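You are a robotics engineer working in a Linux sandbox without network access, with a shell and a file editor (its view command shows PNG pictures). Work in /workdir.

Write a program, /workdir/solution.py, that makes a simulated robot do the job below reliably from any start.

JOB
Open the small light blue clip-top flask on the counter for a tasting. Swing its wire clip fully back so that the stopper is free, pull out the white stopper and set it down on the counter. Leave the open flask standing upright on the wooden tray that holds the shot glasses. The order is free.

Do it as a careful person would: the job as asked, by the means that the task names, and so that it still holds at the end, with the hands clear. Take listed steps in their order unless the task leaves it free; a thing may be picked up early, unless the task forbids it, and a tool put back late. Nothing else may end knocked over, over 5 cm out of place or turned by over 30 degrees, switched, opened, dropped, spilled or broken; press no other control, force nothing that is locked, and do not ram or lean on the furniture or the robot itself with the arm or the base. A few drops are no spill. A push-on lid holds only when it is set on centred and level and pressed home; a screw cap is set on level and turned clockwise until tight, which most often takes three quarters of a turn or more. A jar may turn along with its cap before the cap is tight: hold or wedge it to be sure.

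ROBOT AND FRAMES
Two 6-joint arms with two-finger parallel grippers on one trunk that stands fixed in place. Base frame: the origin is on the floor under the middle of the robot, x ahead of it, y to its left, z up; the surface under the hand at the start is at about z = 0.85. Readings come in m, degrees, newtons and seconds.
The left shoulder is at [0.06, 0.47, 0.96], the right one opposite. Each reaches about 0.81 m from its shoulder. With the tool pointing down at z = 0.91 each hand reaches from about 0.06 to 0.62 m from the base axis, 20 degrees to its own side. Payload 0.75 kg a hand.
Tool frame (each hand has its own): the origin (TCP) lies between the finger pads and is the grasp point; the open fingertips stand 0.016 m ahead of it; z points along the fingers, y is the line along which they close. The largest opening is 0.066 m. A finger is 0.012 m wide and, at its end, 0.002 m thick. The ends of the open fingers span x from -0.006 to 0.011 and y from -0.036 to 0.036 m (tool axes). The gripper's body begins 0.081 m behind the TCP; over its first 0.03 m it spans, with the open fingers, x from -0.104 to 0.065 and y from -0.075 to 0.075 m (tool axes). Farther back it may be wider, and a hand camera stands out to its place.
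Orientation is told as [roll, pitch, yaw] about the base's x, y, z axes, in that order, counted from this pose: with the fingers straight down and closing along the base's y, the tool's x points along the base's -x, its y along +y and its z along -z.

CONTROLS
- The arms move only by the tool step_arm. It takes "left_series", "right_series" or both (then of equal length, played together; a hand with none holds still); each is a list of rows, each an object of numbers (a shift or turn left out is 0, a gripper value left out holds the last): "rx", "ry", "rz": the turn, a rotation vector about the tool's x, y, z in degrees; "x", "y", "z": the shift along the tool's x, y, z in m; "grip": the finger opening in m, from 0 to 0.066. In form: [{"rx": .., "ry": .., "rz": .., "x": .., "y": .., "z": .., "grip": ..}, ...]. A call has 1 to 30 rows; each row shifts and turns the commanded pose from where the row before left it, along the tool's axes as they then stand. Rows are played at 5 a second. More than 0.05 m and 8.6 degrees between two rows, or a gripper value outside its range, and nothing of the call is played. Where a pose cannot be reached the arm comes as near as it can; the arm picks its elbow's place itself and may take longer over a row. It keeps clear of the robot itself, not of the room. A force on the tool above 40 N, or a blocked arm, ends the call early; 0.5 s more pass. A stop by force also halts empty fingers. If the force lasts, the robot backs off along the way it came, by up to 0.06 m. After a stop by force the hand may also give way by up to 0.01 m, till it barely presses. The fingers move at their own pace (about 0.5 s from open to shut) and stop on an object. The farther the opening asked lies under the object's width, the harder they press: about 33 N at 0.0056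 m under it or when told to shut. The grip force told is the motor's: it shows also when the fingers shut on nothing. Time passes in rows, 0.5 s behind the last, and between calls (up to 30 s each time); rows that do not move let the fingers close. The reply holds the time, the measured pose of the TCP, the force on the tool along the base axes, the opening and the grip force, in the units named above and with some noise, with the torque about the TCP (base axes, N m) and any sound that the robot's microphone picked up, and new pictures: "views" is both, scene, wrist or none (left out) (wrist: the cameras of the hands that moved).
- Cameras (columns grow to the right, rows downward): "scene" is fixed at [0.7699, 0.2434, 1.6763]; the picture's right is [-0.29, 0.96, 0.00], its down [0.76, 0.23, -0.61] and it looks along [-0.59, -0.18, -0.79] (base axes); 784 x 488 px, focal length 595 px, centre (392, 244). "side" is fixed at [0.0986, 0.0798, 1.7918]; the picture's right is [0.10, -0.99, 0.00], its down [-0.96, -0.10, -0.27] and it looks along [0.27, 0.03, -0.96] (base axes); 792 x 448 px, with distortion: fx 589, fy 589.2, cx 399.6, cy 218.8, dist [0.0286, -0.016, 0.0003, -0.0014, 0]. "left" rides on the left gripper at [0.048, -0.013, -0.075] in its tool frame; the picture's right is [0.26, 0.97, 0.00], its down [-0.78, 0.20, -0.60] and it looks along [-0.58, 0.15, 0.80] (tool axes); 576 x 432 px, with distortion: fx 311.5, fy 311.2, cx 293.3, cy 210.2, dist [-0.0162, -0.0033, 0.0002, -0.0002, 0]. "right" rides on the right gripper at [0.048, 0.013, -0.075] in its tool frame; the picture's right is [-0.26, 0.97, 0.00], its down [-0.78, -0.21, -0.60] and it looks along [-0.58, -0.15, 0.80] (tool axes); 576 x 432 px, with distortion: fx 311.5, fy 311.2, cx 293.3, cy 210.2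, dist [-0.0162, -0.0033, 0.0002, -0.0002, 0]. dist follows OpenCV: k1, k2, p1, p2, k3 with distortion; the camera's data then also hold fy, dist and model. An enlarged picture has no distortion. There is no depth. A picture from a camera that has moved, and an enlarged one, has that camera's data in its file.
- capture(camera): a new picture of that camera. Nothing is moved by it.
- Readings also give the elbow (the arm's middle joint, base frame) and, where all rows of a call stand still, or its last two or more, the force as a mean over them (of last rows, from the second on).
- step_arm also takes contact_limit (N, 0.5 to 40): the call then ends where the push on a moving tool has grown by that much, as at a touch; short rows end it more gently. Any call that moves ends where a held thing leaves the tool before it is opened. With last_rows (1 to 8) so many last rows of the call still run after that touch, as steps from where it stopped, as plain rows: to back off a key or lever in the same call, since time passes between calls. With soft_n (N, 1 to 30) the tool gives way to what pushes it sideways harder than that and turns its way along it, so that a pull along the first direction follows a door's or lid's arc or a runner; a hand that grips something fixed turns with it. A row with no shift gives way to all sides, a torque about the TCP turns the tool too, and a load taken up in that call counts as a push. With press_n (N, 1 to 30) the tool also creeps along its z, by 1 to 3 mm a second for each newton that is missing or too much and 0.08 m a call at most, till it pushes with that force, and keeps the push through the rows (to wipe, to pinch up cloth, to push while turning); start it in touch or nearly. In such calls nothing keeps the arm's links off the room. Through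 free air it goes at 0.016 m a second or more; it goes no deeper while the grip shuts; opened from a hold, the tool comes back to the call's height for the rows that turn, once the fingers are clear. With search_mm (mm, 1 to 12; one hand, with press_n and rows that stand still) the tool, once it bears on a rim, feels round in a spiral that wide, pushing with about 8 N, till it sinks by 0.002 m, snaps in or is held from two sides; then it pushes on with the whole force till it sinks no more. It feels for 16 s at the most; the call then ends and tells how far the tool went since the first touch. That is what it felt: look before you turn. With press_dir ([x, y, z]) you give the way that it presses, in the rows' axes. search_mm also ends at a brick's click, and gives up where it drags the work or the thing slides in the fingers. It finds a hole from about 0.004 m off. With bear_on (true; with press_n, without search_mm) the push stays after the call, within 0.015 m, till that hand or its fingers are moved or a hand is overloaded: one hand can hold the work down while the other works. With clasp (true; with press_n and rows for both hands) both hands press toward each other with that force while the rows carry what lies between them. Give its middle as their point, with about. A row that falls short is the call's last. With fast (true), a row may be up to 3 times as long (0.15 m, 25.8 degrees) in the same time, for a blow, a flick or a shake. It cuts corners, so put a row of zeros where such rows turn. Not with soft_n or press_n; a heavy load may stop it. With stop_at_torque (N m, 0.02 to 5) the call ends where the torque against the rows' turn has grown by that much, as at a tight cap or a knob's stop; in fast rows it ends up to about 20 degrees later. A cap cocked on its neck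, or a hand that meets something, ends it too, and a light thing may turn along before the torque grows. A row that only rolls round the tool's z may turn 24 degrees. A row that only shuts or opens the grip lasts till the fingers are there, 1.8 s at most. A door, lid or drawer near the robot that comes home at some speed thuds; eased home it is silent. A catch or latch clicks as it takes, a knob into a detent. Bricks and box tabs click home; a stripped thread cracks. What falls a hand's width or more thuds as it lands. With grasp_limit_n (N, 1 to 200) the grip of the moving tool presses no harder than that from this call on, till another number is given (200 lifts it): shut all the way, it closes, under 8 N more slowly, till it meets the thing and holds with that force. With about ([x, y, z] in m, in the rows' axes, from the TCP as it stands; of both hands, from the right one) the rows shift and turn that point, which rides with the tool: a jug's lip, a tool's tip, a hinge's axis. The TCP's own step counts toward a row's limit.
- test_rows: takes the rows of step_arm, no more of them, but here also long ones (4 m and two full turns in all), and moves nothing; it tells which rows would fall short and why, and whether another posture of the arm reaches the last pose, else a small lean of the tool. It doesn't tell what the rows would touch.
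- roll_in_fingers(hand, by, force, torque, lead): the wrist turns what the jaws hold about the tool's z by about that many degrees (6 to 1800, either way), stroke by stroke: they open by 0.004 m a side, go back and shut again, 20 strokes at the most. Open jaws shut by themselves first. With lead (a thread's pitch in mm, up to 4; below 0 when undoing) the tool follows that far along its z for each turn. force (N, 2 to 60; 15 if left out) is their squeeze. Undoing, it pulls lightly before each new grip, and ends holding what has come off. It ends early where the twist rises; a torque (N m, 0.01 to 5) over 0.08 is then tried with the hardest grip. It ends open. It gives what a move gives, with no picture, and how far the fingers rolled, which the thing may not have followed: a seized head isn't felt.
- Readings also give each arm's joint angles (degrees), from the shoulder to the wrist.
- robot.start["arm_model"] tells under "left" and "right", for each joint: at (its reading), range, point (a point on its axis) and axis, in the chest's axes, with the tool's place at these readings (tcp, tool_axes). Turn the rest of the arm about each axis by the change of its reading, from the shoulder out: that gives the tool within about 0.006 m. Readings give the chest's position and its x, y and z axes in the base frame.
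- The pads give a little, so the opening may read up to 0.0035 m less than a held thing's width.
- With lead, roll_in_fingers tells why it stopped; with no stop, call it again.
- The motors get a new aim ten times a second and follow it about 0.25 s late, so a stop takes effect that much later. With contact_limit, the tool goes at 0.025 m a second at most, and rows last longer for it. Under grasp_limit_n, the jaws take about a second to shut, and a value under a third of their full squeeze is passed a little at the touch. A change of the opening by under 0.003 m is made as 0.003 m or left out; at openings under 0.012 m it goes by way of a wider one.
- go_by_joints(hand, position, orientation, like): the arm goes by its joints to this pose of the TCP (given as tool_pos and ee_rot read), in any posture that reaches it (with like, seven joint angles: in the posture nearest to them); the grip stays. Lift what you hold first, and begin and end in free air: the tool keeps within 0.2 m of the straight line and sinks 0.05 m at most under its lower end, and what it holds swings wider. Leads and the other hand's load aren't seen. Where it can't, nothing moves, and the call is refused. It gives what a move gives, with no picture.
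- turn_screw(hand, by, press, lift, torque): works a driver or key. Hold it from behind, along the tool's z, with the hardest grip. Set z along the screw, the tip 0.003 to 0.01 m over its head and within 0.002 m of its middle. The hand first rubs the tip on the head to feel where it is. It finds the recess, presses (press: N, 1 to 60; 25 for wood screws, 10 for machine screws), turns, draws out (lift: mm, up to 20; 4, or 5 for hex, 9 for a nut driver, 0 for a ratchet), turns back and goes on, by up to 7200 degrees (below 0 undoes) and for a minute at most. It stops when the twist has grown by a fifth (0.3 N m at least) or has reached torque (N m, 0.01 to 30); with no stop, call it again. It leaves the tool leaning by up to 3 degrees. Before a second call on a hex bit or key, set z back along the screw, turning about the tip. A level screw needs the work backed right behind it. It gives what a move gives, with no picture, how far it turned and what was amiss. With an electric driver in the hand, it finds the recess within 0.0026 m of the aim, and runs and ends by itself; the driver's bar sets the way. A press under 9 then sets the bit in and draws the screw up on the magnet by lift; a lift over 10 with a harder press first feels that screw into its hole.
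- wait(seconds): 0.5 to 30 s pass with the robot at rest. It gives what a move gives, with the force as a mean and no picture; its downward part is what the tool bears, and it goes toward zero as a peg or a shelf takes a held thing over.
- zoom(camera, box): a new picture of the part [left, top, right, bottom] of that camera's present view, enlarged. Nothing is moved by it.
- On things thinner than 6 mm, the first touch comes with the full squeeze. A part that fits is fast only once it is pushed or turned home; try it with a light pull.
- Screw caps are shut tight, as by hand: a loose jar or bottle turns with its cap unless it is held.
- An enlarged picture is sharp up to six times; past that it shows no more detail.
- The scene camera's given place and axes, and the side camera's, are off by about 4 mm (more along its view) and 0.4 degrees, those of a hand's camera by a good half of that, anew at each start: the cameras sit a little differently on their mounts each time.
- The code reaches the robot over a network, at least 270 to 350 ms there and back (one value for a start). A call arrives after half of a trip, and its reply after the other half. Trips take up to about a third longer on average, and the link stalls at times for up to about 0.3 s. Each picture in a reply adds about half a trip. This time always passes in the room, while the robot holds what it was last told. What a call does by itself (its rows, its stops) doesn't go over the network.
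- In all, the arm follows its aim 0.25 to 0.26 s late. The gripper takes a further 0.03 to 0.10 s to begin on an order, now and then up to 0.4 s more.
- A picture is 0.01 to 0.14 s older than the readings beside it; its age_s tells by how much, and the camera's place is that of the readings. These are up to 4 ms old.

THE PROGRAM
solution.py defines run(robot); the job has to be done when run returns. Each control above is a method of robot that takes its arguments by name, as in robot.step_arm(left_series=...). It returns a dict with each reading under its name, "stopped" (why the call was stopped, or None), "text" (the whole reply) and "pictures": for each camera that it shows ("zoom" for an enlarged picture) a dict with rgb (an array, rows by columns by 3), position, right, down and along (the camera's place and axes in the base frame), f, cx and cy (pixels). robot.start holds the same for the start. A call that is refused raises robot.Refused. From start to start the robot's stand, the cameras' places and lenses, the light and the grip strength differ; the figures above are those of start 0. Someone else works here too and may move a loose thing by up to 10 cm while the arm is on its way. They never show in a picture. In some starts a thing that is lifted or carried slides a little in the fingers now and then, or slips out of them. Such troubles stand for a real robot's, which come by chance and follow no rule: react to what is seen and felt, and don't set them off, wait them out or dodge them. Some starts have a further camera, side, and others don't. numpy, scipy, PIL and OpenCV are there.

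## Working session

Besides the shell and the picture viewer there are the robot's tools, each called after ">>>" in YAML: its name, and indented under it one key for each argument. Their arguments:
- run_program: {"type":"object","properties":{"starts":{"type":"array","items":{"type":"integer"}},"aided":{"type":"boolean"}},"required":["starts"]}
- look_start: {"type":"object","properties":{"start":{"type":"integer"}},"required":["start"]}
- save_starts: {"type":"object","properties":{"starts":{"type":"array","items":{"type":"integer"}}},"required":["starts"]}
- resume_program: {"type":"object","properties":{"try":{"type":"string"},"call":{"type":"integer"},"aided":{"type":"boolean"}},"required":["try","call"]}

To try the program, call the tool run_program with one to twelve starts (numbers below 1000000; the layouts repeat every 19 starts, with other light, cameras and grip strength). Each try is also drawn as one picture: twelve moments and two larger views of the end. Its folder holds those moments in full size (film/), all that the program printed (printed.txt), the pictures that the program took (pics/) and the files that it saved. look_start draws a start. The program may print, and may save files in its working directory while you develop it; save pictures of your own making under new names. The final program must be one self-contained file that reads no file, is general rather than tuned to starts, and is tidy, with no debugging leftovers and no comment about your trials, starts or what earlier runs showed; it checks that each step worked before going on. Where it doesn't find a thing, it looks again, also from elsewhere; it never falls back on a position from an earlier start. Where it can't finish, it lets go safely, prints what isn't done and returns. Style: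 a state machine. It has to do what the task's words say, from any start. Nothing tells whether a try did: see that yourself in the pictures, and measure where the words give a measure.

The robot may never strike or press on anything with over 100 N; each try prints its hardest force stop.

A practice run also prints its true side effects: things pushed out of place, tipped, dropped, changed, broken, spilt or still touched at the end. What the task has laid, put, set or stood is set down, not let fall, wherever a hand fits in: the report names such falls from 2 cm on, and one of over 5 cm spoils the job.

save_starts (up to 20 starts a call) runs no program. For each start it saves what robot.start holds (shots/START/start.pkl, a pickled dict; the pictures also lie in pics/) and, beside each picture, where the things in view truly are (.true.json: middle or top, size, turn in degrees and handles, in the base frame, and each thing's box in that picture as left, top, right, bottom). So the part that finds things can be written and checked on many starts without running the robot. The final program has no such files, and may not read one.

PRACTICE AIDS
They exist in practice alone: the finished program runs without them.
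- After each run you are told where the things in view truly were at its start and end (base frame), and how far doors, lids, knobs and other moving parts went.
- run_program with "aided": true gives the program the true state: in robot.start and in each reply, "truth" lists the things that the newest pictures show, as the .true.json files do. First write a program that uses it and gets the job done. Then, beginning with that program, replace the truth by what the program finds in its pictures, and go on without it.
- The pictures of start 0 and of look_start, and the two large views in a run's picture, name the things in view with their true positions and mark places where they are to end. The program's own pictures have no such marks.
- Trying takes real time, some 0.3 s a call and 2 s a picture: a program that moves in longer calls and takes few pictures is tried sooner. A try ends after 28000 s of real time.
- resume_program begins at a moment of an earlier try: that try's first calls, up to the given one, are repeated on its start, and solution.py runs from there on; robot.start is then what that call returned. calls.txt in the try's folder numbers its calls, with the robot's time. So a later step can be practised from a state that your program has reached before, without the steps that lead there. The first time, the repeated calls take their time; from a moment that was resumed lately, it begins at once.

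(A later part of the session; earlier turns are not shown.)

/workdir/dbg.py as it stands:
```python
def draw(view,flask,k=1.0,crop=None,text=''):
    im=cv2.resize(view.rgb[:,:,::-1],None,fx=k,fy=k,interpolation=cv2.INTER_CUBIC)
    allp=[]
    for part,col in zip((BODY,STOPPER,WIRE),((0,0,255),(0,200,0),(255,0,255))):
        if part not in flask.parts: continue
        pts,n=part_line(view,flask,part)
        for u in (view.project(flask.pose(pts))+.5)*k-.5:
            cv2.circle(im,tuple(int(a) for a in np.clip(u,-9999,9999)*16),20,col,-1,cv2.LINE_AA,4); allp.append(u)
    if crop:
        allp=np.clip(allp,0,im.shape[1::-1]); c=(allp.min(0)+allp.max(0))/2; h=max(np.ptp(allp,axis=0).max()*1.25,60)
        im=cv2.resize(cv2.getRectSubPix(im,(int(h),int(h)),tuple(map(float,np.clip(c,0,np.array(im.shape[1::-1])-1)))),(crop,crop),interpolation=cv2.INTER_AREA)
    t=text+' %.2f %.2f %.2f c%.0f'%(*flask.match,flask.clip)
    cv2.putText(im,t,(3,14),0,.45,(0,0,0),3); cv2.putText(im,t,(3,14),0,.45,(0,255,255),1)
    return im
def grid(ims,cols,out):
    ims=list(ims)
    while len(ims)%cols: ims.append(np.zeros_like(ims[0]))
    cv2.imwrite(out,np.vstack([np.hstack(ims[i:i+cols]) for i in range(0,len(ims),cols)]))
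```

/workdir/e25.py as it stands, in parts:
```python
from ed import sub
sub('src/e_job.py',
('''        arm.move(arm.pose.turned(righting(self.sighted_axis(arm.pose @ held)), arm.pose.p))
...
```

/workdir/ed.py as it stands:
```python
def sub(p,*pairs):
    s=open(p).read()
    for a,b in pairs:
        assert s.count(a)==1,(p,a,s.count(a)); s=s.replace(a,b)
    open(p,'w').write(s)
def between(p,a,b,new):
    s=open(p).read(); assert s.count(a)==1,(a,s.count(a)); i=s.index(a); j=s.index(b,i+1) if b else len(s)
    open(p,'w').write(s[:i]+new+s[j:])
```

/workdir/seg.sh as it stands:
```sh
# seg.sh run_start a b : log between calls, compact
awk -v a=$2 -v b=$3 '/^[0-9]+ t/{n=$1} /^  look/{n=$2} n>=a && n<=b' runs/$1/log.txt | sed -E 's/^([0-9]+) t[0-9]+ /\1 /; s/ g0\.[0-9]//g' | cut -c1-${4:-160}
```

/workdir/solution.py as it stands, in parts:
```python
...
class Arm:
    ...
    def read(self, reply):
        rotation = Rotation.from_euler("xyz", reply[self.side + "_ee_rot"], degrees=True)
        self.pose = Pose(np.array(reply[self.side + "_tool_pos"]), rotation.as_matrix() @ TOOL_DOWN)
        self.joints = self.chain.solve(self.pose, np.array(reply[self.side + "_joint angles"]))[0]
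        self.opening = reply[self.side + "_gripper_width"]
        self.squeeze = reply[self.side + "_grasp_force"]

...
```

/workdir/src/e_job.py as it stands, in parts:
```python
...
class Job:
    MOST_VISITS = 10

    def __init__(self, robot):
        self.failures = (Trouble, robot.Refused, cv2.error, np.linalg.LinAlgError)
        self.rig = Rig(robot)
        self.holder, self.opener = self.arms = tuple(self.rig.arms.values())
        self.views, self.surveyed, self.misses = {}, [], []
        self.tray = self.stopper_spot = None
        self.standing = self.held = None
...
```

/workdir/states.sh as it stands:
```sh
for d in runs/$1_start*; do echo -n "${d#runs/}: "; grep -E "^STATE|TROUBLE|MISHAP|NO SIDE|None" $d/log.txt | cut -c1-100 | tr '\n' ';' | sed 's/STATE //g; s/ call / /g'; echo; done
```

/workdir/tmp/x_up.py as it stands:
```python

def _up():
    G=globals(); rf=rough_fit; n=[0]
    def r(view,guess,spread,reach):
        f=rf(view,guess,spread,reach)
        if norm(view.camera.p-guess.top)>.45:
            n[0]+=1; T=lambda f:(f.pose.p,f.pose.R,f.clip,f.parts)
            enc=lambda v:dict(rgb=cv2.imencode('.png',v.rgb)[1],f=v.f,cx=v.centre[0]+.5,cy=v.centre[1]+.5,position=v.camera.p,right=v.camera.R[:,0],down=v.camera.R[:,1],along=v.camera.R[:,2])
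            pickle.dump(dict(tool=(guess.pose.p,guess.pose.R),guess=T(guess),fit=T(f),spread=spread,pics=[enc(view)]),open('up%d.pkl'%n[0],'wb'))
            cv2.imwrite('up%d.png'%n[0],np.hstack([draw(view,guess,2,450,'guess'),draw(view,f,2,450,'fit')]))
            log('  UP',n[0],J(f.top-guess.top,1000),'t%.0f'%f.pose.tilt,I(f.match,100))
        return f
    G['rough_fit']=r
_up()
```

```bash
cd /workdir && cat src/d_arm.py
```

```text
# ---------------------------------------------------------------- arms

WIDE_OPEN = 0.066
# How far the tool trails its goal when it presses lightly or firmly.
LIGHT_TOUCH, FIRM_TOUCH = 0.004, 0.0065
# Elbow angles under which an arm moves unevenly, and under which it is too stretched to work.
EASY_BEND, LEAST_BEND = 63.0, 47.0


class Trouble(Exception):
    """A step did not work."""


class Chain:
    """Kinematics of one arm, from the robot's own description."""

    def __init__(self, start, side):
        model = start["arm_model"][side]
        chest = np.array(start["chest position"])
        self.rest = np.array(model["at"])
        self.limits = np.array(model["range"]).T
        self.points = np.array(model["point"]) + chest
        self.axes = np.array(model["axis"])
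        self.shoulder = self.points[1]
        self.tool = Pose(np.array(model["tcp"]) + chest,
                         Rotation.from_matrix(np.array(model["tool_axes"]).T).as_matrix())

    def forward(self, joints):
        """The tool's pose and Jacobian."""
        link = Pose(np.zeros(3), np.eye(3))
        points, axes = [], []
        for rotation, point, axis in zip(turn(self.axes * (joints - self.rest)[:, None]), self.points, self.axes):
            points.append(link(point))
            axes.append(link.R @ axis)
            link = link @ Pose(point - rotation @ point, rotation)
        tool = link @ self.tool
        return tool, np.hstack([np.cross(axes, tool.p - np.array(points)), axes]).T

    def pose(self, joints):
        return self.forward(joints)[0]

    def solve(self, goal, joints):
        """Joint angles for a pose, sought from the given ones, and what is left of the distance."""
        weights = np.array([1.0, 1.0, 1.0, 0.2, 0.2, 0.2])
        for _ in range(60):
            tool, jacobian = self.forward(joints)
            miss = np.append(goal.p - tool.p, np.radians(turn_of(goal.R @ tool.R.T))) * weights
            if norm(miss) < 3e-5:
                break
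            jacobian = jacobian * weights[:, None]
            damping = np.eye(6) * (1e-5 + 0.1 * miss @ miss)
            step = np.degrees(jacobian.T @ np.linalg.solve(jacobian @ jacobian.T + damping, miss))
            joints = np.clip(joints + step * min(1.0, 20.0 / np.abs(step).max()), *self.limits)
        return joints, norm(miss)

    def posture(self, goal):
        """Joint angles for a pose with the forearm least twisted; None where it is out of reach."""
        seeds = (np.append(self.rest[:4], [0.0, 60.0, roll]) for roll in (0.0, -120.0, 120.0))
        found = [joints for joints, miss in (self.solve(goal, seed) for seed in seeds) if miss < 0.001]
        return min(found, key=lambda joints: abs(joints[4]) + 360.0 * (joints[5] < 0.0), default=None)

    def reach(self, places):
        """How far out from the shoulder places lie, as seen from above."""
        return np.linalg.norm((places - self.shoulder)[..., :2], axis=-1)

    def bend(self, goal):
        """The elbow's angle at a pose; 0 where it is out of reach."""
        joints = self.posture(goal)
        return 0.0 if joints is None else joints[3]


class Arm:
    """One arm. Poses are in the terms of its own readings; commands make up for sag, friction and load."""

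    # Degrees by which a joint trails its command: a fixed part, and a part per metre of the wrist's reach.
    SAG = np.array([[0.0, 0.0, 0.0, -0.43, 0.25, 0.0, 0.0], [0.0, -2.9, 0.0, 0.0, 0.0, 0.0, 0.0]])
    FRICTION = np.array([[0.12, 0.32, 0.0, 0.37, 0.1, 0.18, 0.14], [0.0, 1.86, 0.0, 0.0, 0.0, 0.0, 0.0]])
    STIFFNESS = np.array([157.0, 300.0, 1.0, 400.0, 100.0, 120.0, 40.0])
    MOST_TRIM = 0.4

    def __init__(self, rig, side):
        start = rig.robot.start
        self.rig, self.side = rig, side
        self.chain = Chain(start, side)
        self.read(start)
        self.stay()
        self.command, self.trim = self.pose, np.zeros(7)
        self.mount = mount_error(View(start["pictures"][side]), self.pose)
        self.flask = None

    def read(self, reply):
        rotation = Rotation.from_euler("xyz", reply[self.side + "_ee_rot"], degrees=True)
        self.pose = Pose(np.array(reply[self.side + "_tool_pos"]), rotation.as_matrix() @ TOOL_DOWN)
        self.joints = self.chain.solve(self.pose, np.array(reply[self.side + "_joint angles"]))[0]
        self.opening = reply[self.side + "_gripper_width"]
        self.squeeze = reply[self.side + "_grasp_force"]

    @property
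    def holding(self):
        return self.squeeze > 12.0 and 0.003 < self.opening < 0.056

    @property
    def outward(self):
        return level(heading_of(self.pose.p - self.chain.shoulder))

    def go(self, goal, roll_first=False):
        """Goes to a pose by the joints; the rows that follow then start from a known command."""
        final = self.chain.posture(goal)
        if final is None:
            raise Trouble(f"the {self.side} arm does not reach {np.round(goal.p, 2)}")
        for joints in [np.append(self.joints[:6], final[6])] * roll_first + [final]:
            self.stay()
            self.goal, self.goal_joints = self.chain.pose(joints), joints
            self.rig.take_in(self.send_goal(), [self])

    def send_goal(self):
        command = self.chain.pose(self.goal_joints + self.lead())
        angles = Rotation.from_matrix(command.R @ TOOL_DOWN).as_euler("xyz", degrees=True)
        reply = self.rig.robot.go_by_joints(hand=self.side, position=command.p.tolist(),
                                            orientation=angles.tolist(), like=self.goal_joints.tolist())
        self.command = command
        return reply

    def restart(self):
        """Gives the arm a known command again after a stop, leaving it where it is."""
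        self.stay()
        self.command = self.chain.pose(self.joints + self.lead())
        with suppress(self.rig.robot.Refused):
            self.read(self.send_goal())

    def stay(self):
        """Makes the present pose the goal, with no push and no lead against friction."""
        self.goal, self.goal_joints = self.pose, self.joints
        self.way, self.force = np.zeros(7), np.zeros(3)

    def lead(self):
        """How far the command has to lie beyond the goal, in degrees of each joint."""
        wrist = self.goal.backed(0.2).p - self.chain.shoulder
        jacobian = self.chain.forward(self.goal_joints)[1]
        return ([1.0, norm(wrist[:2])] @ (self.SAG + self.FRICTION * self.way) + self.trim
                + np.degrees(self.force @ jacobian[:3] / self.STIFFNESS))

    def rows(self, path, stride=0.048):
        """Rows that lead through a list of joint angles while the tool presses with self.force."""
        rows = []
        for joints in path:
            self.way = np.clip(self.way + (joints - self.goal_joints) / 0.03, -1.0, 1.0)
            self.goal, self.goal_joints = self.chain.pose(joints), joints
            start, end = self.command, self.chain.pose(joints + self.lead())
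            parts = 1 + int(max(norm(end.p - start.p) / stride, norm(turn_of(start.R.T @ end.R)) / 8.4))
            for part in range(parts):
                command = start.toward(end, (part + 1) / parts)
                step = self.command.inverse() @ command
                rows.append(dict(zip(("x", "y", "z", "rx", "ry", "rz"), np.append(step.p, turn_of(step.R)).tolist())))
                self.command = command
        return rows

    def bearing(self, force):
        """Rows that bring the tool's push to this force while it stays in place."""
        self.force = force
        return self.rows([self.goal_joints], stride=0.005)

    def line(self, goals, speed):
        """Joint angles along straight lines from the present goal through these poses."""
        path, start, joints = [], self.goal, self.goal_joints
        for goal in goals:
            count = 1 + int(max(norm(goal.p - start.p), 0.003 * norm(turn_of(start.R.T @ goal.R))) / (0.2 * speed))
            for index in range(count):
                joints, miss = self.chain.solve(start.toward(goal, (index + 1) / count), joints)
                if miss > 0.003:
                    raise Trouble(f"the {self.side} arm does not reach {np.round(goal.p, 2)}")
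                path.append(joints)
            start = goal
        return path

    def push(self, *goals, speed=0.03):
        """Moves on from the last goal, with no correction: for work in contact."""
        self.rig.play({self: self.rows(self.line(goals, speed))})

    def move(self, *goals, speed=0.08, within=np.inf):
        """Moves through free air, and makes up what is missing until the tool is that near."""
        for _ in range(3):
            self.stay()
            self.push(*goals, speed=speed)
            self.trim = np.clip(self.trim + 0.4 * (self.goal_joints - self.joints), -self.MOST_TRIM, self.MOST_TRIM)
            if norm(self.pose.p - self.goal.p) < within:
                break
            goals = goals[-1:]

    def feel(self, *goals):
        """Moves through these poses one by one; tells whether the tool got through without being held up."""
        for goal in goals:
            self.push(goal)
            if norm(self.pose.p - goal.p) > 0.011:
                return False
        return True

    def touch_down(self, depth, lag=FIRM_TOUCH):
        """Goes down in small steps until the tool is held up by that lag; tells whether it was within that depth."""
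        self.stay()
        for _ in range(int((depth + lag) / 0.003) + 1):
            self.push(self.goal.shifted(-0.003 * UP))
            if self.pose.p[2] - self.goal.p[2] > lag:
                return True
        return False

    def grip(self, opening, force=200.0):
        self.rig.play({self: [{"grip": float(min(opening, WIDE_OPEN))}]}, grasp_limit_n=force)

    def grasp(self):
        """Closes gently, then firmly; tells whether the fingers hold something."""
        for force in (8.0, 200.0):
            with suppress(Trouble):
                self.grip(0.0, force)
        return self.holding

    def let_go(self, slack=0.008):
        """Opens by a little and draws back before it opens wide, so that no finger drags at what it held."""
        self.rig.relax(self)
        self.grip(self.opening + slack)
        self.move(self.pose.backed(0.02).shifted(-0.002 * UP), speed=0.03)
        self.grip(WIDE_OPEN)


class Rig:
    """The robot's arms and cameras."""

    def __init__(self, robot):
        self.robot = robot
        self.arms = {side: Arm(self, side) for side in ("left", "right")}
        self.fixed = [camera for camera in ("scene", "side") if camera in robot.start["pictures"]]

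    def play(self, series, **options):
        """Plays the rows of one arm, or of both together, and lets them come to rest."""
        count = 1 + max(map(len, series.values()))
        series = {arm: rows + [{"x": 0.0}] * (count - len(rows)) for arm, rows in series.items()}
        for first in range(0, count, 30):
            batch = {arm.side + "_series": rows[first:first + 30] for arm, rows in series.items()}
            self.take_in(self.robot.step_arm(**batch, **options), series)

    def take_in(self, reply, moved):
        """Takes the readings from the reply to a move of these arms."""
        for arm in self.arms.values():
            arm.read(reply)
        if reply["stopped"]:
            for arm in moved:
                arm.restart()
            raise Trouble(reply["stopped"])

    def relax(self, *arms):
        """Eases off whatever these arms press with, leaving them where they are."""
        for arm in arms:
            arm.stay()
        self.play({arm: arm.bearing(np.zeros(3)) for arm in arms})

    def view(self, camera, box=None):
        """A new picture of a camera, or of a part of its view."""
        reply = self.robot.capture(camera=camera) if box is None else self.robot.zoom(camera=camera, box=box)
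        picture = reply["pictures"][camera if box is None else "zoom"]
        arm = self.arms.get(camera)
        return View(picture, arm.pose.R @ arm.mount if arm else 0.0)

    def close_up(self, camera, view, point, radius):
        """An enlarged picture of what lies within a radius of a point in the camera's present view."""
        half = np.clip(radius * view.f / max(view.depth(point), 0.02), 20.0, view.size[1] / 2.0)
        centre = np.clip(view.project(point), half, view.size - half)
        return self.view(camera, [int(edge) for edge in (*(centre - half), *(centre + half))])
```

```bash
cd /workdir && sh seg.sh 059_start47 0 125 170 | grep -v "^[0-9]* step" | head -80; ls runs/059_start47 runs/059_start47/film
```

```text
STATE survey call 0
1 GO left 303 269 1110 j 22 -27 0 115 31 66 -54 
2 GO right 302 -269 1109 j 22 -27 0 116 31 66 -54 
  TRAY 540 260 850 0
  FLASK ('437 -20 854', -130, 't64', '63 54 20')
STATE stand_up call 4
STATE draw_nearer call 4
5 GO right 430 -55 978 j 37 21 0 92 54 42 -80 
  look 7 r d [0.5 -7.7 15.2] r [0.0 0.4 -1.2] m 85 53 35 clip 0 tool [105.6 28.3 20.8] h-164
8 R4 [435 -28 939] j(89 58 38 -82) F[-14 -12 1] w65.9 | f[440 37 894] y-17 t65 c-0.0 s[450 103 921] 65 
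  look 10 r d [1.0 2.2 -2.2] r [-0.0 0.2 0.3] m 76 54 41 clip 0 tool [63.9 16.5 27.2] h-164
11 R2 [435 -28 939] j(89 58 38 -82) F[-16 -11 1] w40.0 | f[440 37 894] y-17 t65 c-0.0 s[450 103 921] 65 
12 R10 [450 75 922] j(62 46 39 -63) F[5 4 9] w39.4 | f[442 37 893] y-17 t65 c-0.0 s[452 102 920] 65 
13 R2 [450 75 922] j(62 46 39 -63) F[1 -1 8] w39.4 | f[442 37 893] y-17 t65 c-0.0 s[452 102 920] 65 
14 R2 [450 76 922] j(62 46 39 -64) F[3 1 11] w39.7 | f[446 36 893] y-9 t65 c-0.0 s[455 102 920] 65 
  SPOT 428 -290 850 wish 410 -200 960
15 R7 [451 42 921] j(70 44 37 -62) F[18 20 -5] w40.0 | f[445 36 893] y-10 t66 c-0.0 s[455 102 919] 66 
16 R7 [449 7 921] j(78 41 37 -60) F[18 16 -4] w40.0 | f[445 35 892] y-11 t66 c-0.0 s[455 101 919] 66 
17 R7 [447 -27 919] j(85 39 36 -57) F[18 16 -3] w40.0 | f[445 35 892] y-11 t66 c-0.0 s[455 101 919] 66 
18 R7 [447 -62 920] j(90 35 37 -54) F[16 14 -4] w40.0 | f[445 35 892] y-11 t66 c-0.0 s[455 101 919] 66 
19 R7 [446 -97 921] j(94 31 38 -50) F[16 13 -3] w40.0 | f[445 35 892] y-11 t66 c-0.0 s[455 101 919] 66 
20 R7 [445 -131 922] j(98 27 39 -47) F[16 12 -4] w40.0 | f[445 35 892] y-11 t66 c-0.0 s[455 101 919] 66 
21 R7 [445 -166 921] j(102 24 40 -44) F[14 10 -4] w40.0 | f[445 35 892] y-11 t66 c-0.0 s[455 101 919] 66 
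22 R7 [444 -200 921] j(104 20 42 -42) F[16 10 -2] w40.0 | f[445 35 892] y-11 t66 c-0.0 s[455 101 919] 66 
23 R7 [444 -235 922] j(106 17 44 -40) F[16 8 -5] w40.0 | f[445 35 892] y-11 t66 c-0.0 s[455 101 919] 66 
24 R7 [444 -269 922] j(108 14 46 -38) F[16 8 -4] w40.0 | f[445 35 892] y-11 t66 c-0.0 s[455 101 919] 66 
25 R5 [452 -256 972] j(100 11 56 -33) F[0 -1 -10] w40.0 | f[445 35 892] y-11 t66 c-0.0 s[455 101 919] 66 
26 R2 [451 -255 973] j(100 12 56 -34) F[1 2 -9] w65.9 | f[445 35 892] y-11 t66 c-0.0 s[455 101 919] 66 
27 R8 [421 -281 1069] j(94 11 72 -32) F[0 1 -10] w65.9 | f[445 35 892] y-11 t66 c-0.0 s[455 101 919] 66 
28 GO right 304 -270 1110 j 22 -27 0 115 31 67 -54 
STATE survey call 28
29 GO left 303 269 1110 j 22 -27 0 115 31 66 -54 
30 GO right 304 -270 1109 j 22 -27 0 115 31 66 -54 
  TRAY 542 260 850 0
  FLASK ('442 -21 855', -105, 't64', '63 64 45')
STATE stand_up call 32
STATE draw_nearer call 32
33 GO right 437 -56 977 j 36 21 0 91 55 42 -80 
  look 35 r d [-0.7 -9.3 13.5] r [-0.3 0.3 -1.2] m 87 53 39 clip 0 tool [107.9 8.2 21.6] h-176
36 R4 [439 -31 937] j(89 58 38 -82) F[-13 -13 2] w65.9 | f[445 35 892] y-11 t66 c-0.0 s[455 101 919] 66 
  look 38 r d [1.3 2.8 -2.1] r [-0.0 -0.2 0.1] m 86 55 43 clip 0 tool [65.0 3.5 26.3] h-176
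39 R2 [440 -30 938] j(89 57 38 -82) F[-15 -12 1] w40.0 | f[445 35 892] y-11 t66 c-0.0 s[455 101 919] 66 
40 R10 [458 72 927] j(61 45 39 -63) F[4 0 14] w39.7 | f[446 35 892] y-11 t66 c-0.0 s[456 101 918] 66 
41 R2 [459 71 926] j(61 46 39 -64) F[-8 -8 8] w39.7 | f[446 35 892] y-11 t66 c-0.0 s[457 101 918] 66 
42 R2 [460 71 926] j(61 46 39 -64) F[2 2 10] w39.7 | f[446 35 892] y-11 t66 c-0.0 s[457 101 918] 66 
  SPOT 430 -294 850 wish 410 -200 960
43 R7 [457 37 921] j(70 44 38 -63) F[19 20 -4] w40.0 | f[450 27 890] y-6 t68 c0.0 s[459 94 914] 68 
44 R7 [456 2 921] j(78 42 37 -60) F[19 17 -4] w40.0 | f[450 25 890] y-5 t68 c-0.0 s[458 92 913] 68 
45 R7 [455 -33 922] j(84 38 37 -57) F[18 15 -4] w40.0 | f[450 25 890] y-5 t68 c-0.0 s[458 92 913] 68 
46 R7 [452 -67 922] j(89 35 37 -54) F[16 13 -4] w40.0 | f[450 25 890] y-5 t68 c-0.0 s[458 92 913] 68 
47 R7 [450 -102 922] j(94 31 38 -51) F[17 12 -3] w40.0 | f[450 25 890] y-5 t68 c-0.0 s[458 92 913] 68 
48 R7 [449 -136 922] j(98 27 39 -47) F[15 12 -5] w40.0 | f[450 25 890] y-5 t68 c-0.0 s[458 92 913] 68 
49 R7 [448 -170 921] j(101 24 40 -45) F[16 10 -4] w40.0 | f[450 25 890] y-5 t68 c-0.0 s[458 92 913] 68 
50 R7 [447 -204 923] j(104 20 42 -42) F[16 10 -4] w40.0 | f[450 25 890] y-5 t68 c-0.0 s[458 92 913] 68 
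51 R7 [445 -238 923] j(106 17 44 -39) F[16 8 -3] w40.0 | f[450 25 890] y-5 t68 c-0.0 s[458 92 913] 68 
52 R7 [444 -274 924] j(108 14 46 -38) F[16 7 -4] w40.0 | f[450 25 890] y-5 t68 c-0.0 s[458 92 913] 68 
53 R5 [452 -261 970] j(100 12 56 -34) F[-1 -1 -11] w40.0 | f[450 25 890] y-5 t68 c-0.0 s[458 92 913] 68 
54 R2 [452 -260 971] j(100 12 56 -33) F[3 0 -9] w65.9 | f[450 25 890] y-5 t68 c-0.0 s[458 92 913] 68 
55 R8 [422 -285 1067] j(93 11 73 -32) F[0 1 -10] w65.9 | f[450 25 890] y-5 t68 c-0.0 s[458 92 913] 68 
56 GO right 304 -270 1109 j 22 -27 0 116 31 66 -54 
STATE survey call 56
57 GO left 303 269 1110 j 22 -27 0 115 31 66 -54 
58 GO right 303 -270 1108 j 22 -27 0 116 31 66 -54 
  TRAY 542 262 850 0
  FLASK ('449 -31 860', -83, 't67', '63 57 50')
STATE stand_up call 60
STATE draw_nearer call 60
61 GO right 444 -65 977 j 35 21 0 91 55 44 -81 
  look 63 r d [-2.9 -7.4 8.5] r [-0.0 0.1 -0.7] m 86 52 40 clip 0 tool [110.3 -8.0 17.1] h174
64 R5 [445 -39 934] j(89 59 40 -85) F[-14 -12 2] w65.9 | f[450 25 890] y-5 t68 c-0.0 s[458 92 913] 68 
  look 66 r d [0.7 -0.9 -1.5] r [-0.0 0.4 0.0] m 86 53 41 clip 0 tool [61.4 -6.4 25.2] h175
67 R2 [445 -39 933] j(89 58 40 -85) F[-14 -12 1] w40.0 | f[450 25 890] y-5 t68 c-0.0 s[458 92 913] 68 
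68 R10 [458 61 915] j(64 48 40 -67) F[-1 0 4] w40.0 | f[450 25 890] y-5 t68 c-0.0 s[458 92 913] 68 
69 R2 [458 62 911] j(64 48 40 -67) F[-0 -0 5] w40.0 | f[450 25 890] y-5 t68 c-0.0 s[458 92 913] 68 
70 R2 [458 62 910] j(64 48 39 -68) F[4 3 6] w40.0 | f[450 25 890] y-5 t68 c-0.0 s[458 92 913] 68 
71 R2 [458 62 906] j(64 49 39 -68) F[4 5 6] w40.0 | f[450 25 890] y-5 t68 c-0.0 s[458 92 913] 68 
72 R2 [458 62 903] j(64 49 39 -69) F[3 4 6] w40.0 | f[450 25 890] y-5 t68 c-0.0 s[458 92 913] 68 
73 R2 [458 61 900] j(65 50 38 -70) F[3 4 5] w40.0 | f[450 25 890] y-5 t68 c-0.0 s[458 92 913] 68 
74 R2 [458 62 897] j(65 50 38 -70) F[4 3 5] w40.0 | f[450 25 890] y-5 t68 c-0.0 s[458 92 913] 68 
75 R2 [458 62 894] j(65 50 38 -70) F[3 4 6] w40.0 | f[450 25 890] y-5 t68 c-0.0 s[458 92 913] 68 
runs/059_start47:
calls.txt
film
film.png
log.txt
look007.pkl
look007.png
look010.pkl
look010.png
look035.pkl
look035.png
look038.pkl
look038.png
look063.pkl
look063.png
look066.pkl
look066.png
look127.pkl
look127.png
look130.pkl
look130.png
look139.pkl
look139.png
look184.pkl
look184.png
look188.pkl
look188.png
look191.pkl
look191.png
look194.pkl
look194.png
look203.pkl
look203.png
look206.pkl
look206.png
look210.pkl
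look210.png
look226.pkl
look226.png
look233.pkl
look233.png
look240.pkl
look240.png
look243.pkl
look243.png
look248.pkl
look248.png
look256.pkl
look256.png
look277.pkl
look277.png
look295.pkl
look295.png
look298.pkl
look298.png
pics
printed.txt
solution.py
up1.pkl
up1.png

runs/059_start47/film:
00_0s.png
01_47s.png
02_70s.png
03_104s.png
04_148s.png
05_204s.png
06_254s.png
07_349s.png
08_453s.png
09_586s.png
10_651s.png
11_729s.png
```

```bash
cd /workdir && sh seg.sh 059_start47 272 330 190
```

```text
272 R2 [376 -44 986] j(95 51 46 -74) F[-2 -3 6] w40.0 | f[422 -35 920] y-94 t1 c85.0 s[427 -34 992] 1 
273 R2 [376 -43 986] j(95 52 46 -75) F[2 1 9] w40.0 | f[422 -35 920] y-94 t1 c85.0 s[427 -34 992] 1 
274 R2 [377 -43 985] j(95 52 45 -76) F[3 3 8] w40.0 | f[421 -35 920] y-94 t1 c85.0 s[426 -35 992] 1 
275 R7 [425 -76 1034] j(84 47 57 -70) F[-17 -10 -6] w40.0 | f[421 -36 920] y-93 t0 c84.9 s[424 -36 991] 0 
  look 277 r d [1.0 2.0 -0.9] r [0.1 -0.0 0.4] m 61 75 48 clip 84 tool [-2.9 38.8 177.0] h-86
STATE carry call 277
278 R7 [412 -135 1076] j(89 46 64 -72) F[18 11 4] w40.0 | f[421 -36 920] y-93 t0 c85.0 s[424 -36 991] 0 
279 GO right 304 -268 1110 j 22 -27 0 115 31 66 -54 
  SIGHT 431 -30 850
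281 L9 [414 -29 1003] j(79 62 44 -80) F[-4 4 1] w0.0 g19.0 | f[508 -75 867] y-134 t91 c57.7 s[560 -125 862] 91 stopped in row 7 (left hand): the held thing left the tool; the commanded pose 
282 GO left 414 -29 1003 j 43 28 0 78 62 44 -79 
TROUBLE carry stopped in row 7 (left hand): the held thing left the tool; the commanded pose is now the measured one
STATE recover call 282
283 L2 [414 -29 1003] j(79 62 44 -80) F[2 -0 0] w0.0 g18.8 R2 [304 -269 1109] j(115 31 66 -54) F[-10 -4 -10] w40.0 | f[508 -74 867] y-134 t90 c57.7 s[560 -124 864] 90 
284 R2 [304 -269 1109] j(115 31 66 -54) F[2 2 2] w65.9 | f[508 -74 867] y-134 t90 c57.7 s[560 -124 864] 90 
285 GO right 303 -269 1110 j 22 -27 0 116 31 66 -54 
286 L2 [414 -29 1004] j(78 62 45 -79) F[-2 2 -1] w65.9 | f[508 -74 867] y-134 t90 c57.7 s[560 -124 864] 90 
287 L8 [403 37 1070] j(86 59 52 -77) F[13 -12 0] w65.9 | f[508 -74 867] y-134 t90 c57.7 s[560 -124 864] 90 
288 GO left 302 268 1111 j 22 -28 0 116 32 66 -55 
STATE survey call 288
289 GO left 302 270 1111 j 22 -28 0 116 32 66 -54 
290 GO right 303 -269 1109 j 22 -27 0 116 31 66 -54 
  TRAY 542 262 850 0
  FLASK ('465 -20 863', 47, 't89', '75 46 4')
STATE stand_up call 292
STATE draw_nearer call 292
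293 GO right 456 -115 975 j 41 13 0 99 7 29 -10 
  look 295 r d [-6.4 -6.8 1.5] r [3.8 -4.3 -1.7] m 74 43 3 clip 84 tool [111.7 68.4 62.4] h-140
296 R5 [471 -100 915] j(98 9 21 -12) F[-13 -11 3] w65.9 | f[508 -74 867] y-134 t90 c57.7 s[560 -124 864] 90 
  look 298 r d [1.4 -2.0 -0.5] r [0.7 -1.0 -0.6] m 83 35 3 clip 84 tool [53.5 46.2 60.0] h-142
299 R2 [470 -98 916] j(98 11 21 -14) F[-13 -10 3] w40.0 | f[508 -74 867] y-134 t90 c57.7 s[560 -124 864] 90 
300 R10 [540 -30 891] j(70 6 30 -9) F[3 3 6] w40.0 | f[508 -74 867] y-134 t90 c57.7 s[560 -124 864] 90 
301 R2 [538 -30 886] j(70 7 29 -9) F[-2 -2 5] w40.0 | f[508 -74 867] y-134 t90 c57.7 s[560 -124 864] 90 
302 R2 [539 -30 884] j(70 7 29 -10) F[5 3 6] w40.0 | f[508 -74 867] y-134 t90 c57.7 s[560 -124 864] 90 
303 R2 [539 -30 881] j(70 7 29 -10) F[1 2 6] w40.0 | f[508 -74 867] y-134 t90 c57.7 s[560 -124 864] 90 
304 R2 [540 -30 878] j(70 7 28 -10) F[4 4 6] w40.0 | f[508 -74 867] y-134 t90 c57.7 s[560 -124 864] 90 
305 R2 [539 -30 874] j(70 7 28 -10) F[-3 -2 5] w40.0 | f[508 -74 867] y-134 t90 c57.7 s[560 -124 864] 90 
306 R2 [540 -30 872] j(70 7 28 -10) F[4 5 7] w40.0 | f[508 -74 867] y-134 t90 c57.7 s[560 -124 864] 90 
307 R2 [539 -30 870] j(71 7 27 -10) F[4 4 8] w40.0 | f[508 -74 867] y-134 t90 c57.7 s[560 -124 864] 90 
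308 R2 [540 -30 870] j(71 7 27 -10) F[4 3 8] w40.0 | f[508 -74 867] y-134 t90 c57.7 s[560 -124 864] 90 
309 R2 [540 -29 869] j(71 7 26 -10) F[0 0 9] w40.0 | f[508 -74 867] y-134 t90 c57.7 s[560 -124 864] 90 
  SPOT 430 -294 850 wish 410 -200 960
310 R6 [531 -51 870] j(77 9 26 -12) F[19 17 -4] w40.0 | f[508 -79 867] y-130 t90 c57.7 s[563 -125 864] 90 
311 R6 [521 -77 870] j(82 10 26 -14) F[18 15 -5] w40.0 | f[499 -104 867] y-128 t90 c57.7 s[555 -149 863] 90 
312 R6 [512 -101 871] j(87 10 27 -15) F[17 14 -5] w40.0 | f[490 -127 867] y-128 t90 c57.7 s[546 -171 864] 90 
313 R6 [504 -125 871] j(92 12 27 -18) F[16 14 -4] w40.0 | f[482 -150 867] y-127 t91 c57.7 s[539 -193 862] 91 
314 R6 [495 -151 871] j(96 12 28 -19) F[15 11 -6] w40.0 | f[473 -176 867] y-127 t91 c57.7 s[530 -219 862] 91 
315 R6 [486 -176 870] j(100 12 29 -21) F[15 12 -6] w40.0 | f[464 -199 867] y-127 t91 c57.7 s[521 -242 862] 91 
316 R6 [477 -200 871] j(104 13 30 -23) F[15 10 -5] w40.0 | f[456 -223 867] y-127 t91 c57.7 s[512 -267 862] 91 
317 R6 [468 -225 870] j(107 12 32 -24) F[15 11 -6] w40.0 | f[446 -248 867] y-127 t91 c57.7 s[503 -291 862] 91 
318 R6 [460 -250 870] j(110 12 33 -26) F[15 9 -7] w40.0 | f[438 -272 867] y-127 t91 c57.7 s[495 -316 862] 91 
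319 R6 [449 -276 870] j(113 12 35 -28) F[13 7 -6] w40.0 | f[427 -298 867] y-126 t91 c57.7 s[485 -341 862] 91 
320 R5 [462 -265 920] j(105 9 45 -24) F[-2 -1 -10] w40.0 | f[426 -298 867] y-127 t90 c57.7 s[484 -341 864] 90 
321 R2 [461 -264 920] j(105 9 45 -24) F[1 0 -10] w65.9 | f[426 -298 867] y-127 t90 c57.7 s[484 -341 864] 90 
322 R11 [428 -288 1071] j(93 7 71 -21) F[0 -0 -10] w65.9 | f[426 -298 867] y-127 t90 c57.7 s[484 -341 864] 90 
323 GO right 303 -269 1110 j 22 -27 0 115 31 66 -54 
324 R2 [302 -270 1109] j(116 31 66 -54) F[12 4 8] w65.9 | f[426 -298 867] y-127 t90 c57.7 s[484 -341 864] 90 
325 GO right 302 -270 1109 j 22 -27 0 116 31 66 -54 
326 L2 [302 270 1111] j(116 32 66 -54) F[8 -5 2] w65.9 | f[426 -298 867] y-127 t90 c57.7 s[484 -341 864] 90 
327 GO left 302 270 1111 j 22 -28 0 116 32 66 -54 
END
```

```bash
cd /workdir && cat x_res.py; echo ------; cat tmp/x_res2.py; echo -----; cat mk.sh; cat tmp/model.py | cut -c1-200 | head; sed -n 218,228p runs/058_start22/calls.txt | cut -c1-150; echo; sed -n 214,222p runs/058_start23/calls.txt | cut -c1-150; sh states.sh 058
```

```text
import base64
def run(robot):
    s=Spy(robot); s.start=dict(robot.start); s.start.update(pickle.loads(base64.b64decode(MODEL)))
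    s.start['pictures']={}
    for c in ('left','right','scene','side'):
        try: s.start['pictures'][c]=robot.capture(camera=c)['pictures'][c]
        except robot.Refused: pass
    j=Job(s); j.clip=85.0; j.MOST_VISITS=5; j.run(); log('END')
------

import base64
def run(robot):
    s=Spy(robot); s.start=dict(robot.start); s.start.update(pickle.loads(base64.b64decode(MODEL)))
    s.start['pictures']={}
    for c in ('left','right','scene'):
        try: s.start['pictures'][c]=robot.capture(camera=c)['pictures'][c]
        except robot.Refused: pass
    j=Job(s); j.clip=0.0; j.MOST_VISITS=6; j.run(); log('END')
-----
cat src/[a-e]_*.py dbg.py x_spy.py "$@" > solution.py
MODEL=b'gASV7QYAAAAAAAB9lCiMCWFybV9tb2RlbJR9lCiMBGxlZnSUfZQojAJhdJRdlChHQE40euFHrhRHQDMR64UeuFJHAAAAAAAAAABHQEtlHrhR64VHP7mZmZmZmZpHQFq5mZmZmZpHQE4szMzMzM1ljAVyYW5nZZRdlChdlChHwGXgAAAAAABHQGXgAAAAAABl
218 369.6 s step_arm
219 371.1 s step_arm
220 373.0 s step_arm
221 374.5 s step_arm
222 378.0 s step_arm
223 381.2 s go_by_joints
224 382.3 s go_by_joints
225 383.4 s go_by_joints
226 383.8 s capture
227 387.7 s zoom
228 396.5 s step_arm

214 360.1 s step_arm
215 362.0 s step_arm
216 363.4 s step_arm
217 366.1 s step_arm
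218 369.4 s go_by_joints
219 370.4 s go_by_joints
220 371.5 s go_by_joints
221 371.9 s capture
222 375.3 s zoom
058_start20: survey 0;approach 6;hold_neck 17;present 27;release_catch 72;hold_body 108;swing_clip 125;carry 148;MISHAP ('carry', 'left', 1, 0.6);TROUBLE carry made to drop;recover 156;survey 162;stand_up 168;draw_nearer 168;survey 198;stand_up 204;survey 252;approach 258;hold_body 269;present 279;swing_clip 285;carry 304;steady_flask 328;pull_stopper 345;lay_stopper 369;leave_flask 393;
058_start22: NO SIDE;survey 0;approach 4;  FLASK None;hold_neck 12;present 27;release_catch 32;hold_body 68;swing_clip 88;carry 111;MISHAP ('carry', 'left', 1, 0.9);TROUBLE carry made to drop;recover 118;survey 124;  FLASK None;stand_up 133;draw_nearer 133;survey 163;  FLASK None;stand_up 172;survey 223;  FLASK None;stand_up 232;TROUBLE stand_up OpenCV(4.12.0) /io/opencv/modules/imgproc/src/imgwarp.cpp:1703: error: (-215:Assert;recover 234;survey 240;  FLASK None;stand_up 249;TROUBLE stand_up OpenCV(4.12.0) /io/opencv/modules/imgproc/src/imgwarp.cpp:1703: error: (-215:Assert;recover 251;survey 257;  FLASK None;stand_up 266;TROUBLE stand_up OpenCV(4.12.0) /io/opencv/modules/imgproc/src/imgwarp.cpp:1703: error: (-215:Assert;recover 268;
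058_start23: NO SIDE;survey 0;approach 4;hold_neck 13;present 23;release_catch 67;hold_body 99;swing_clip 116;carry 138;MISHAP ('carry', 'left', 1, 0.6);TROUBLE carry made to drop;recover 145;survey 151;approach 155;hold_body 164;TROUBLE hold_body the left arm does not reach [0.39 0.03 0.95];recover 164;survey 170;approach 174;hold_body 183;carry 196;TROUBLE carry stopped in row 6 (left hand): the held thing left the tool; the commanded pose is now ;recover 200;survey 218;stand_up 222;TROUBLE stand_up OpenCV(4.12.0) /io/opencv/modules/imgproc/src/imgwarp.cpp:1703: error: (-215:Assert;recover 224;survey 230;stand_up 234;TROUBLE stand_up OpenCV(4.12.0) /io/opencv/modules/imgproc/src/imgwarp.cpp:1703: error: (-215:Assert;recover 236;survey 242;stand_up 246;TROUBLE stand_up OpenCV(4.12.0) /io/opencv/modules/imgproc/src/imgwarp.cpp:1703: error: (-215:Assert;recover 248;
058_start26: survey 0;approach 6;hold_neck 17;present 27;release_catch 72;hold_body 99;swing_clip 116;carry 139;MISHAP ('carry', 'left', 1, 0.6);TROUBLE carry made to drop;recover 147;survey 153;stand_up 159;survey 213;approach 219;hold_body 230;present 240;swing_clip 246;carry 267;steady_flask 293;pull_stopper 310;lay_stopper 333;leave_flask 356;
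058_start28: NO SIDE;survey 0;approach 4;hold_neck 13;present 23;release_catch 65;hold_body 98;swing_clip 115;carry 139;MISHAP ('carry', 'left', 1, 0.9);TROUBLE carry made to drop;recover 146;survey 152;stand_up 156;draw_nearer 156;survey 187;stand_up 191;survey 242;approach 246;hold_body 255;present 265;swing_clip 270;carry 291;steady_flask 311;pull_stopper 328;lay_stopper 348;leave_flask 369;
058_start42: NO SIDE;survey 0;approach 4;hold_neck 13;present 26;release_catch 70;hold_body 102;swing_clip 120;carry 143;MISHAP ('carry', 'left', 1, 0.75);TROUBLE carry made to drop;recover 150;survey 156;stand_up 160;draw_nearer 160;survey 190;stand_up 194;survey 250;approach 254;hold_body 263;present 273;swing_clip 278;carry 300;steady_flask 323;pull_stopper 341;swing_clip 349;pull_stopper 368;lay_stopper 395;leave_flask 415;
058_start45: survey 0;approach 6;hold_neck 17;present 29;release_catch 76;hold_body 105;swing_clip 122;carry 144;MISHAP ('carry', 'left', 1, 0.75);TROUBLE carry made to drop;recover 152;survey 158;stand_up 164;draw_nearer 164;survey 198;stand_up 203;survey 257;approach 263;hold_body 274;present 285;swing_clip 291;carry 313;steady_flask 339;pull_stopper 356;lay_stopper 380;leave_flask 403;
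058_start47: NO SIDE;survey 0;approach 4;hold_neck 13;present 23;TROUBLE present the left hand does not get to its place at the flask;recover 64;survey 70;stand_up 74;TROUBLE stand_up the left camera does not find the flask where it was;recover 77;survey 83;stand_up 87;TROUBLE stand_up the left arm does not reach [0.46 0.03 0.95];recover 93;survey 99;stand_up 103;TROUBLE stand_up the left camera does not find the flask where it was;recover 109;survey 115;stand_up 119;TROUBLE stand_up the left camera does not find the flask where it was;recover 125;survey 131;stand_up 135;TROUBLE stand_up the left camera does not find the flask where it was;recover 141;
```

```bash
cd /workdir && python3 - <<'E'
from ed import sub
sub('src/e_job.py',("MOST_VISITS = 10","MOST_VISITS = 12"))
sub('tmp/x_res2.py',("j.clip=0.0; j.MOST_VISITS=6","j.clip=85.0; j.MOST_VISITS=7"))
E
sh mk.sh tmp/x_up.py tmp/x_res2.py tmp/model.py && python3 -c "import ast;ast.parse(open('solution.py').read())"
```

```text
(no output)
```

>>> resume_program:
  try: "058_start22"
  call: 223
  aided: true

```text
start 22: the program ran to its end; ended at 871 s after 257 calls; force stops 7, the hardest at 40 N; side effects: flask blue is still touched; picture: runs/060_start22/film.png
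truly, at the start (base frame, m): wire clip middle [0.39, -0.06, 0.988], turned to 0.0 degrees (shut 0.0, open 85.0); blue clip top flask middle [0.386, -0.06, 0.92], turned -90.0 degrees; wooden tray middle [0.43, 0.2, 0.881], turned -90.0 degrees; bottle stopper middle [0.39, -0.06, 0.991], turned -90.0 degrees; shot glass middle [0.39, 0.31, 0.889], turned -90.0 degrees; shot glass middle [0.49, 0.31, 0.889], turned -90.0 degrees
truly, at the end (base frame, m): wire clip middle [0.462, -0.05, 1.035], turned to 5.9 degrees (shut 0.0, open 85.0); blue clip top flask middle [0.459, -0.045, 0.968], turned 67.0 degrees; wooden tray middle [0.43, 0.2, 0.881], turned -90.0 degrees; bottle stopper middle [0.46, -0.049, 1.039], turned 67.0 degrees; certificate card middle [0.53, -0.36, 0.85], its own corners [[0.499, -0.293, 0.85], [0.486, -0.419, 0.85], [0.561, -0.427, 0.85], [0.574, -0.301, 0.85]], 100% lying open; shot glass middle [0.49, 0.31, 0.889], turned -90.0 degrees; shot glass middle [0.39, 0.31, 0.889], turned -90.0 degrees; box lid middle [0.72, -0.34, 0.947], turned -95.0 degrees; gift box middle [0.72, -0.34, 0.898], turned -95.0 degrees; certificate card middle [0.55, -0.5, 0.85], its own corners [[0.508, -0.439, 0.85], [0.517, -0.566, 0.85], [0.592, -0.561, 0.85], [0.583, -0.434, 0.85]], 100% lying open
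truly, parts that move: wire clip turns from 0 (shut) to 85 (open) degrees: 0 at the start, 0 to 85 on the way, 5.9 at the end
The left hand could not be drawn back: stopped in row 2 (left hand): the force on the tool passed its limit at 40 N (the readings are from after the stop); the commanded pose is now the measured one
Not finished (stopped in row 2 (left hand): the force on the tool passed its limit at 40 N (the readings are from after the stop); the commanded pose is now the measured one): the clip is not swung back; the stopper is not out; the stopper is not seen on the counter; the open flask is not left standing on the tray
```

>>> resume_program:
  try: "058_start23"
  call: 218
  aided: true

```text
start 23: the program ran to its end; ended at 863 s after 300 calls; force stops 0; side effects: none; picture: runs/061_start23/film.png
truly, at the start (base frame, m): wire clip middle [0.49, -0.01, 0.988], turned to 0.0 degrees (shut 0.0, open 85.0); blue clip top flask middle [0.486, -0.01, 0.92], turned -90.0 degrees; wooden tray middle [0.53, 0.25, 0.881], turned -90.0 degrees; bottle stopper middle [0.49, -0.01, 0.991], turned -90.0 degrees; kitchen scale tare button middle [0.604, -0.755, 0.869], slid to -0.0 (shut 0.0, open 0.002); ceramic tasting cup middle [0.63, -0.55, 0.879], turned -90.0 degrees; shot glass middle [0.49, 0.36, 0.889], turned -90.0 degrees; funnel middle [0.63, -0.91, 0.912], turned -60.0 degrees; kitchen scale middle [0.69, -0.7, 0.859], turned -90.0 degrees
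truly, at the end (base frame, m): wire clip middle [0.498, 0.162, 0.975], turned to 85.0 degrees (shut 0.0, open 85.0); blue clip top flask middle [0.478, 0.159, 0.929], turned 100.0 degrees; wooden tray middle [0.53, 0.25, 0.881], turned -90.0 degrees; shot glass middle [0.49, 0.36, 0.889], turned -90.0 degrees; bottle stopper middle [0.422, -0.036, 0.858], turned 92.0 degrees; shot glass middle [0.59, 0.36, 0.889], turned -90.0 degrees; certificate card middle [0.63, -0.31, 0.85], its own corners [[0.599, -0.243, 0.85], [0.586, -0.369, 0.85], [0.661, -0.377, 0.85], [0.674, -0.251, 0.85]], 100% lying open
truly, parts that move: wire clip turns from 0 (shut) to 85 (open) degrees: 0 at the start, 0 to 85 on the way, 85 at the end; kitchen scale tare button slides from 0 (shut) to 2 (open) mm: -0 at the start, -0 to -0 on the way, -0 at the end; top base unit drawer slides from 0 (shut) to 475 (open) mm: 0 at the start, 0 to 0 on the way, 0 at the end; base unit door turns from 0 (shut) to 108 (open) degrees: 0 at the start, 0 to 0 on the way, 0 at the end
```

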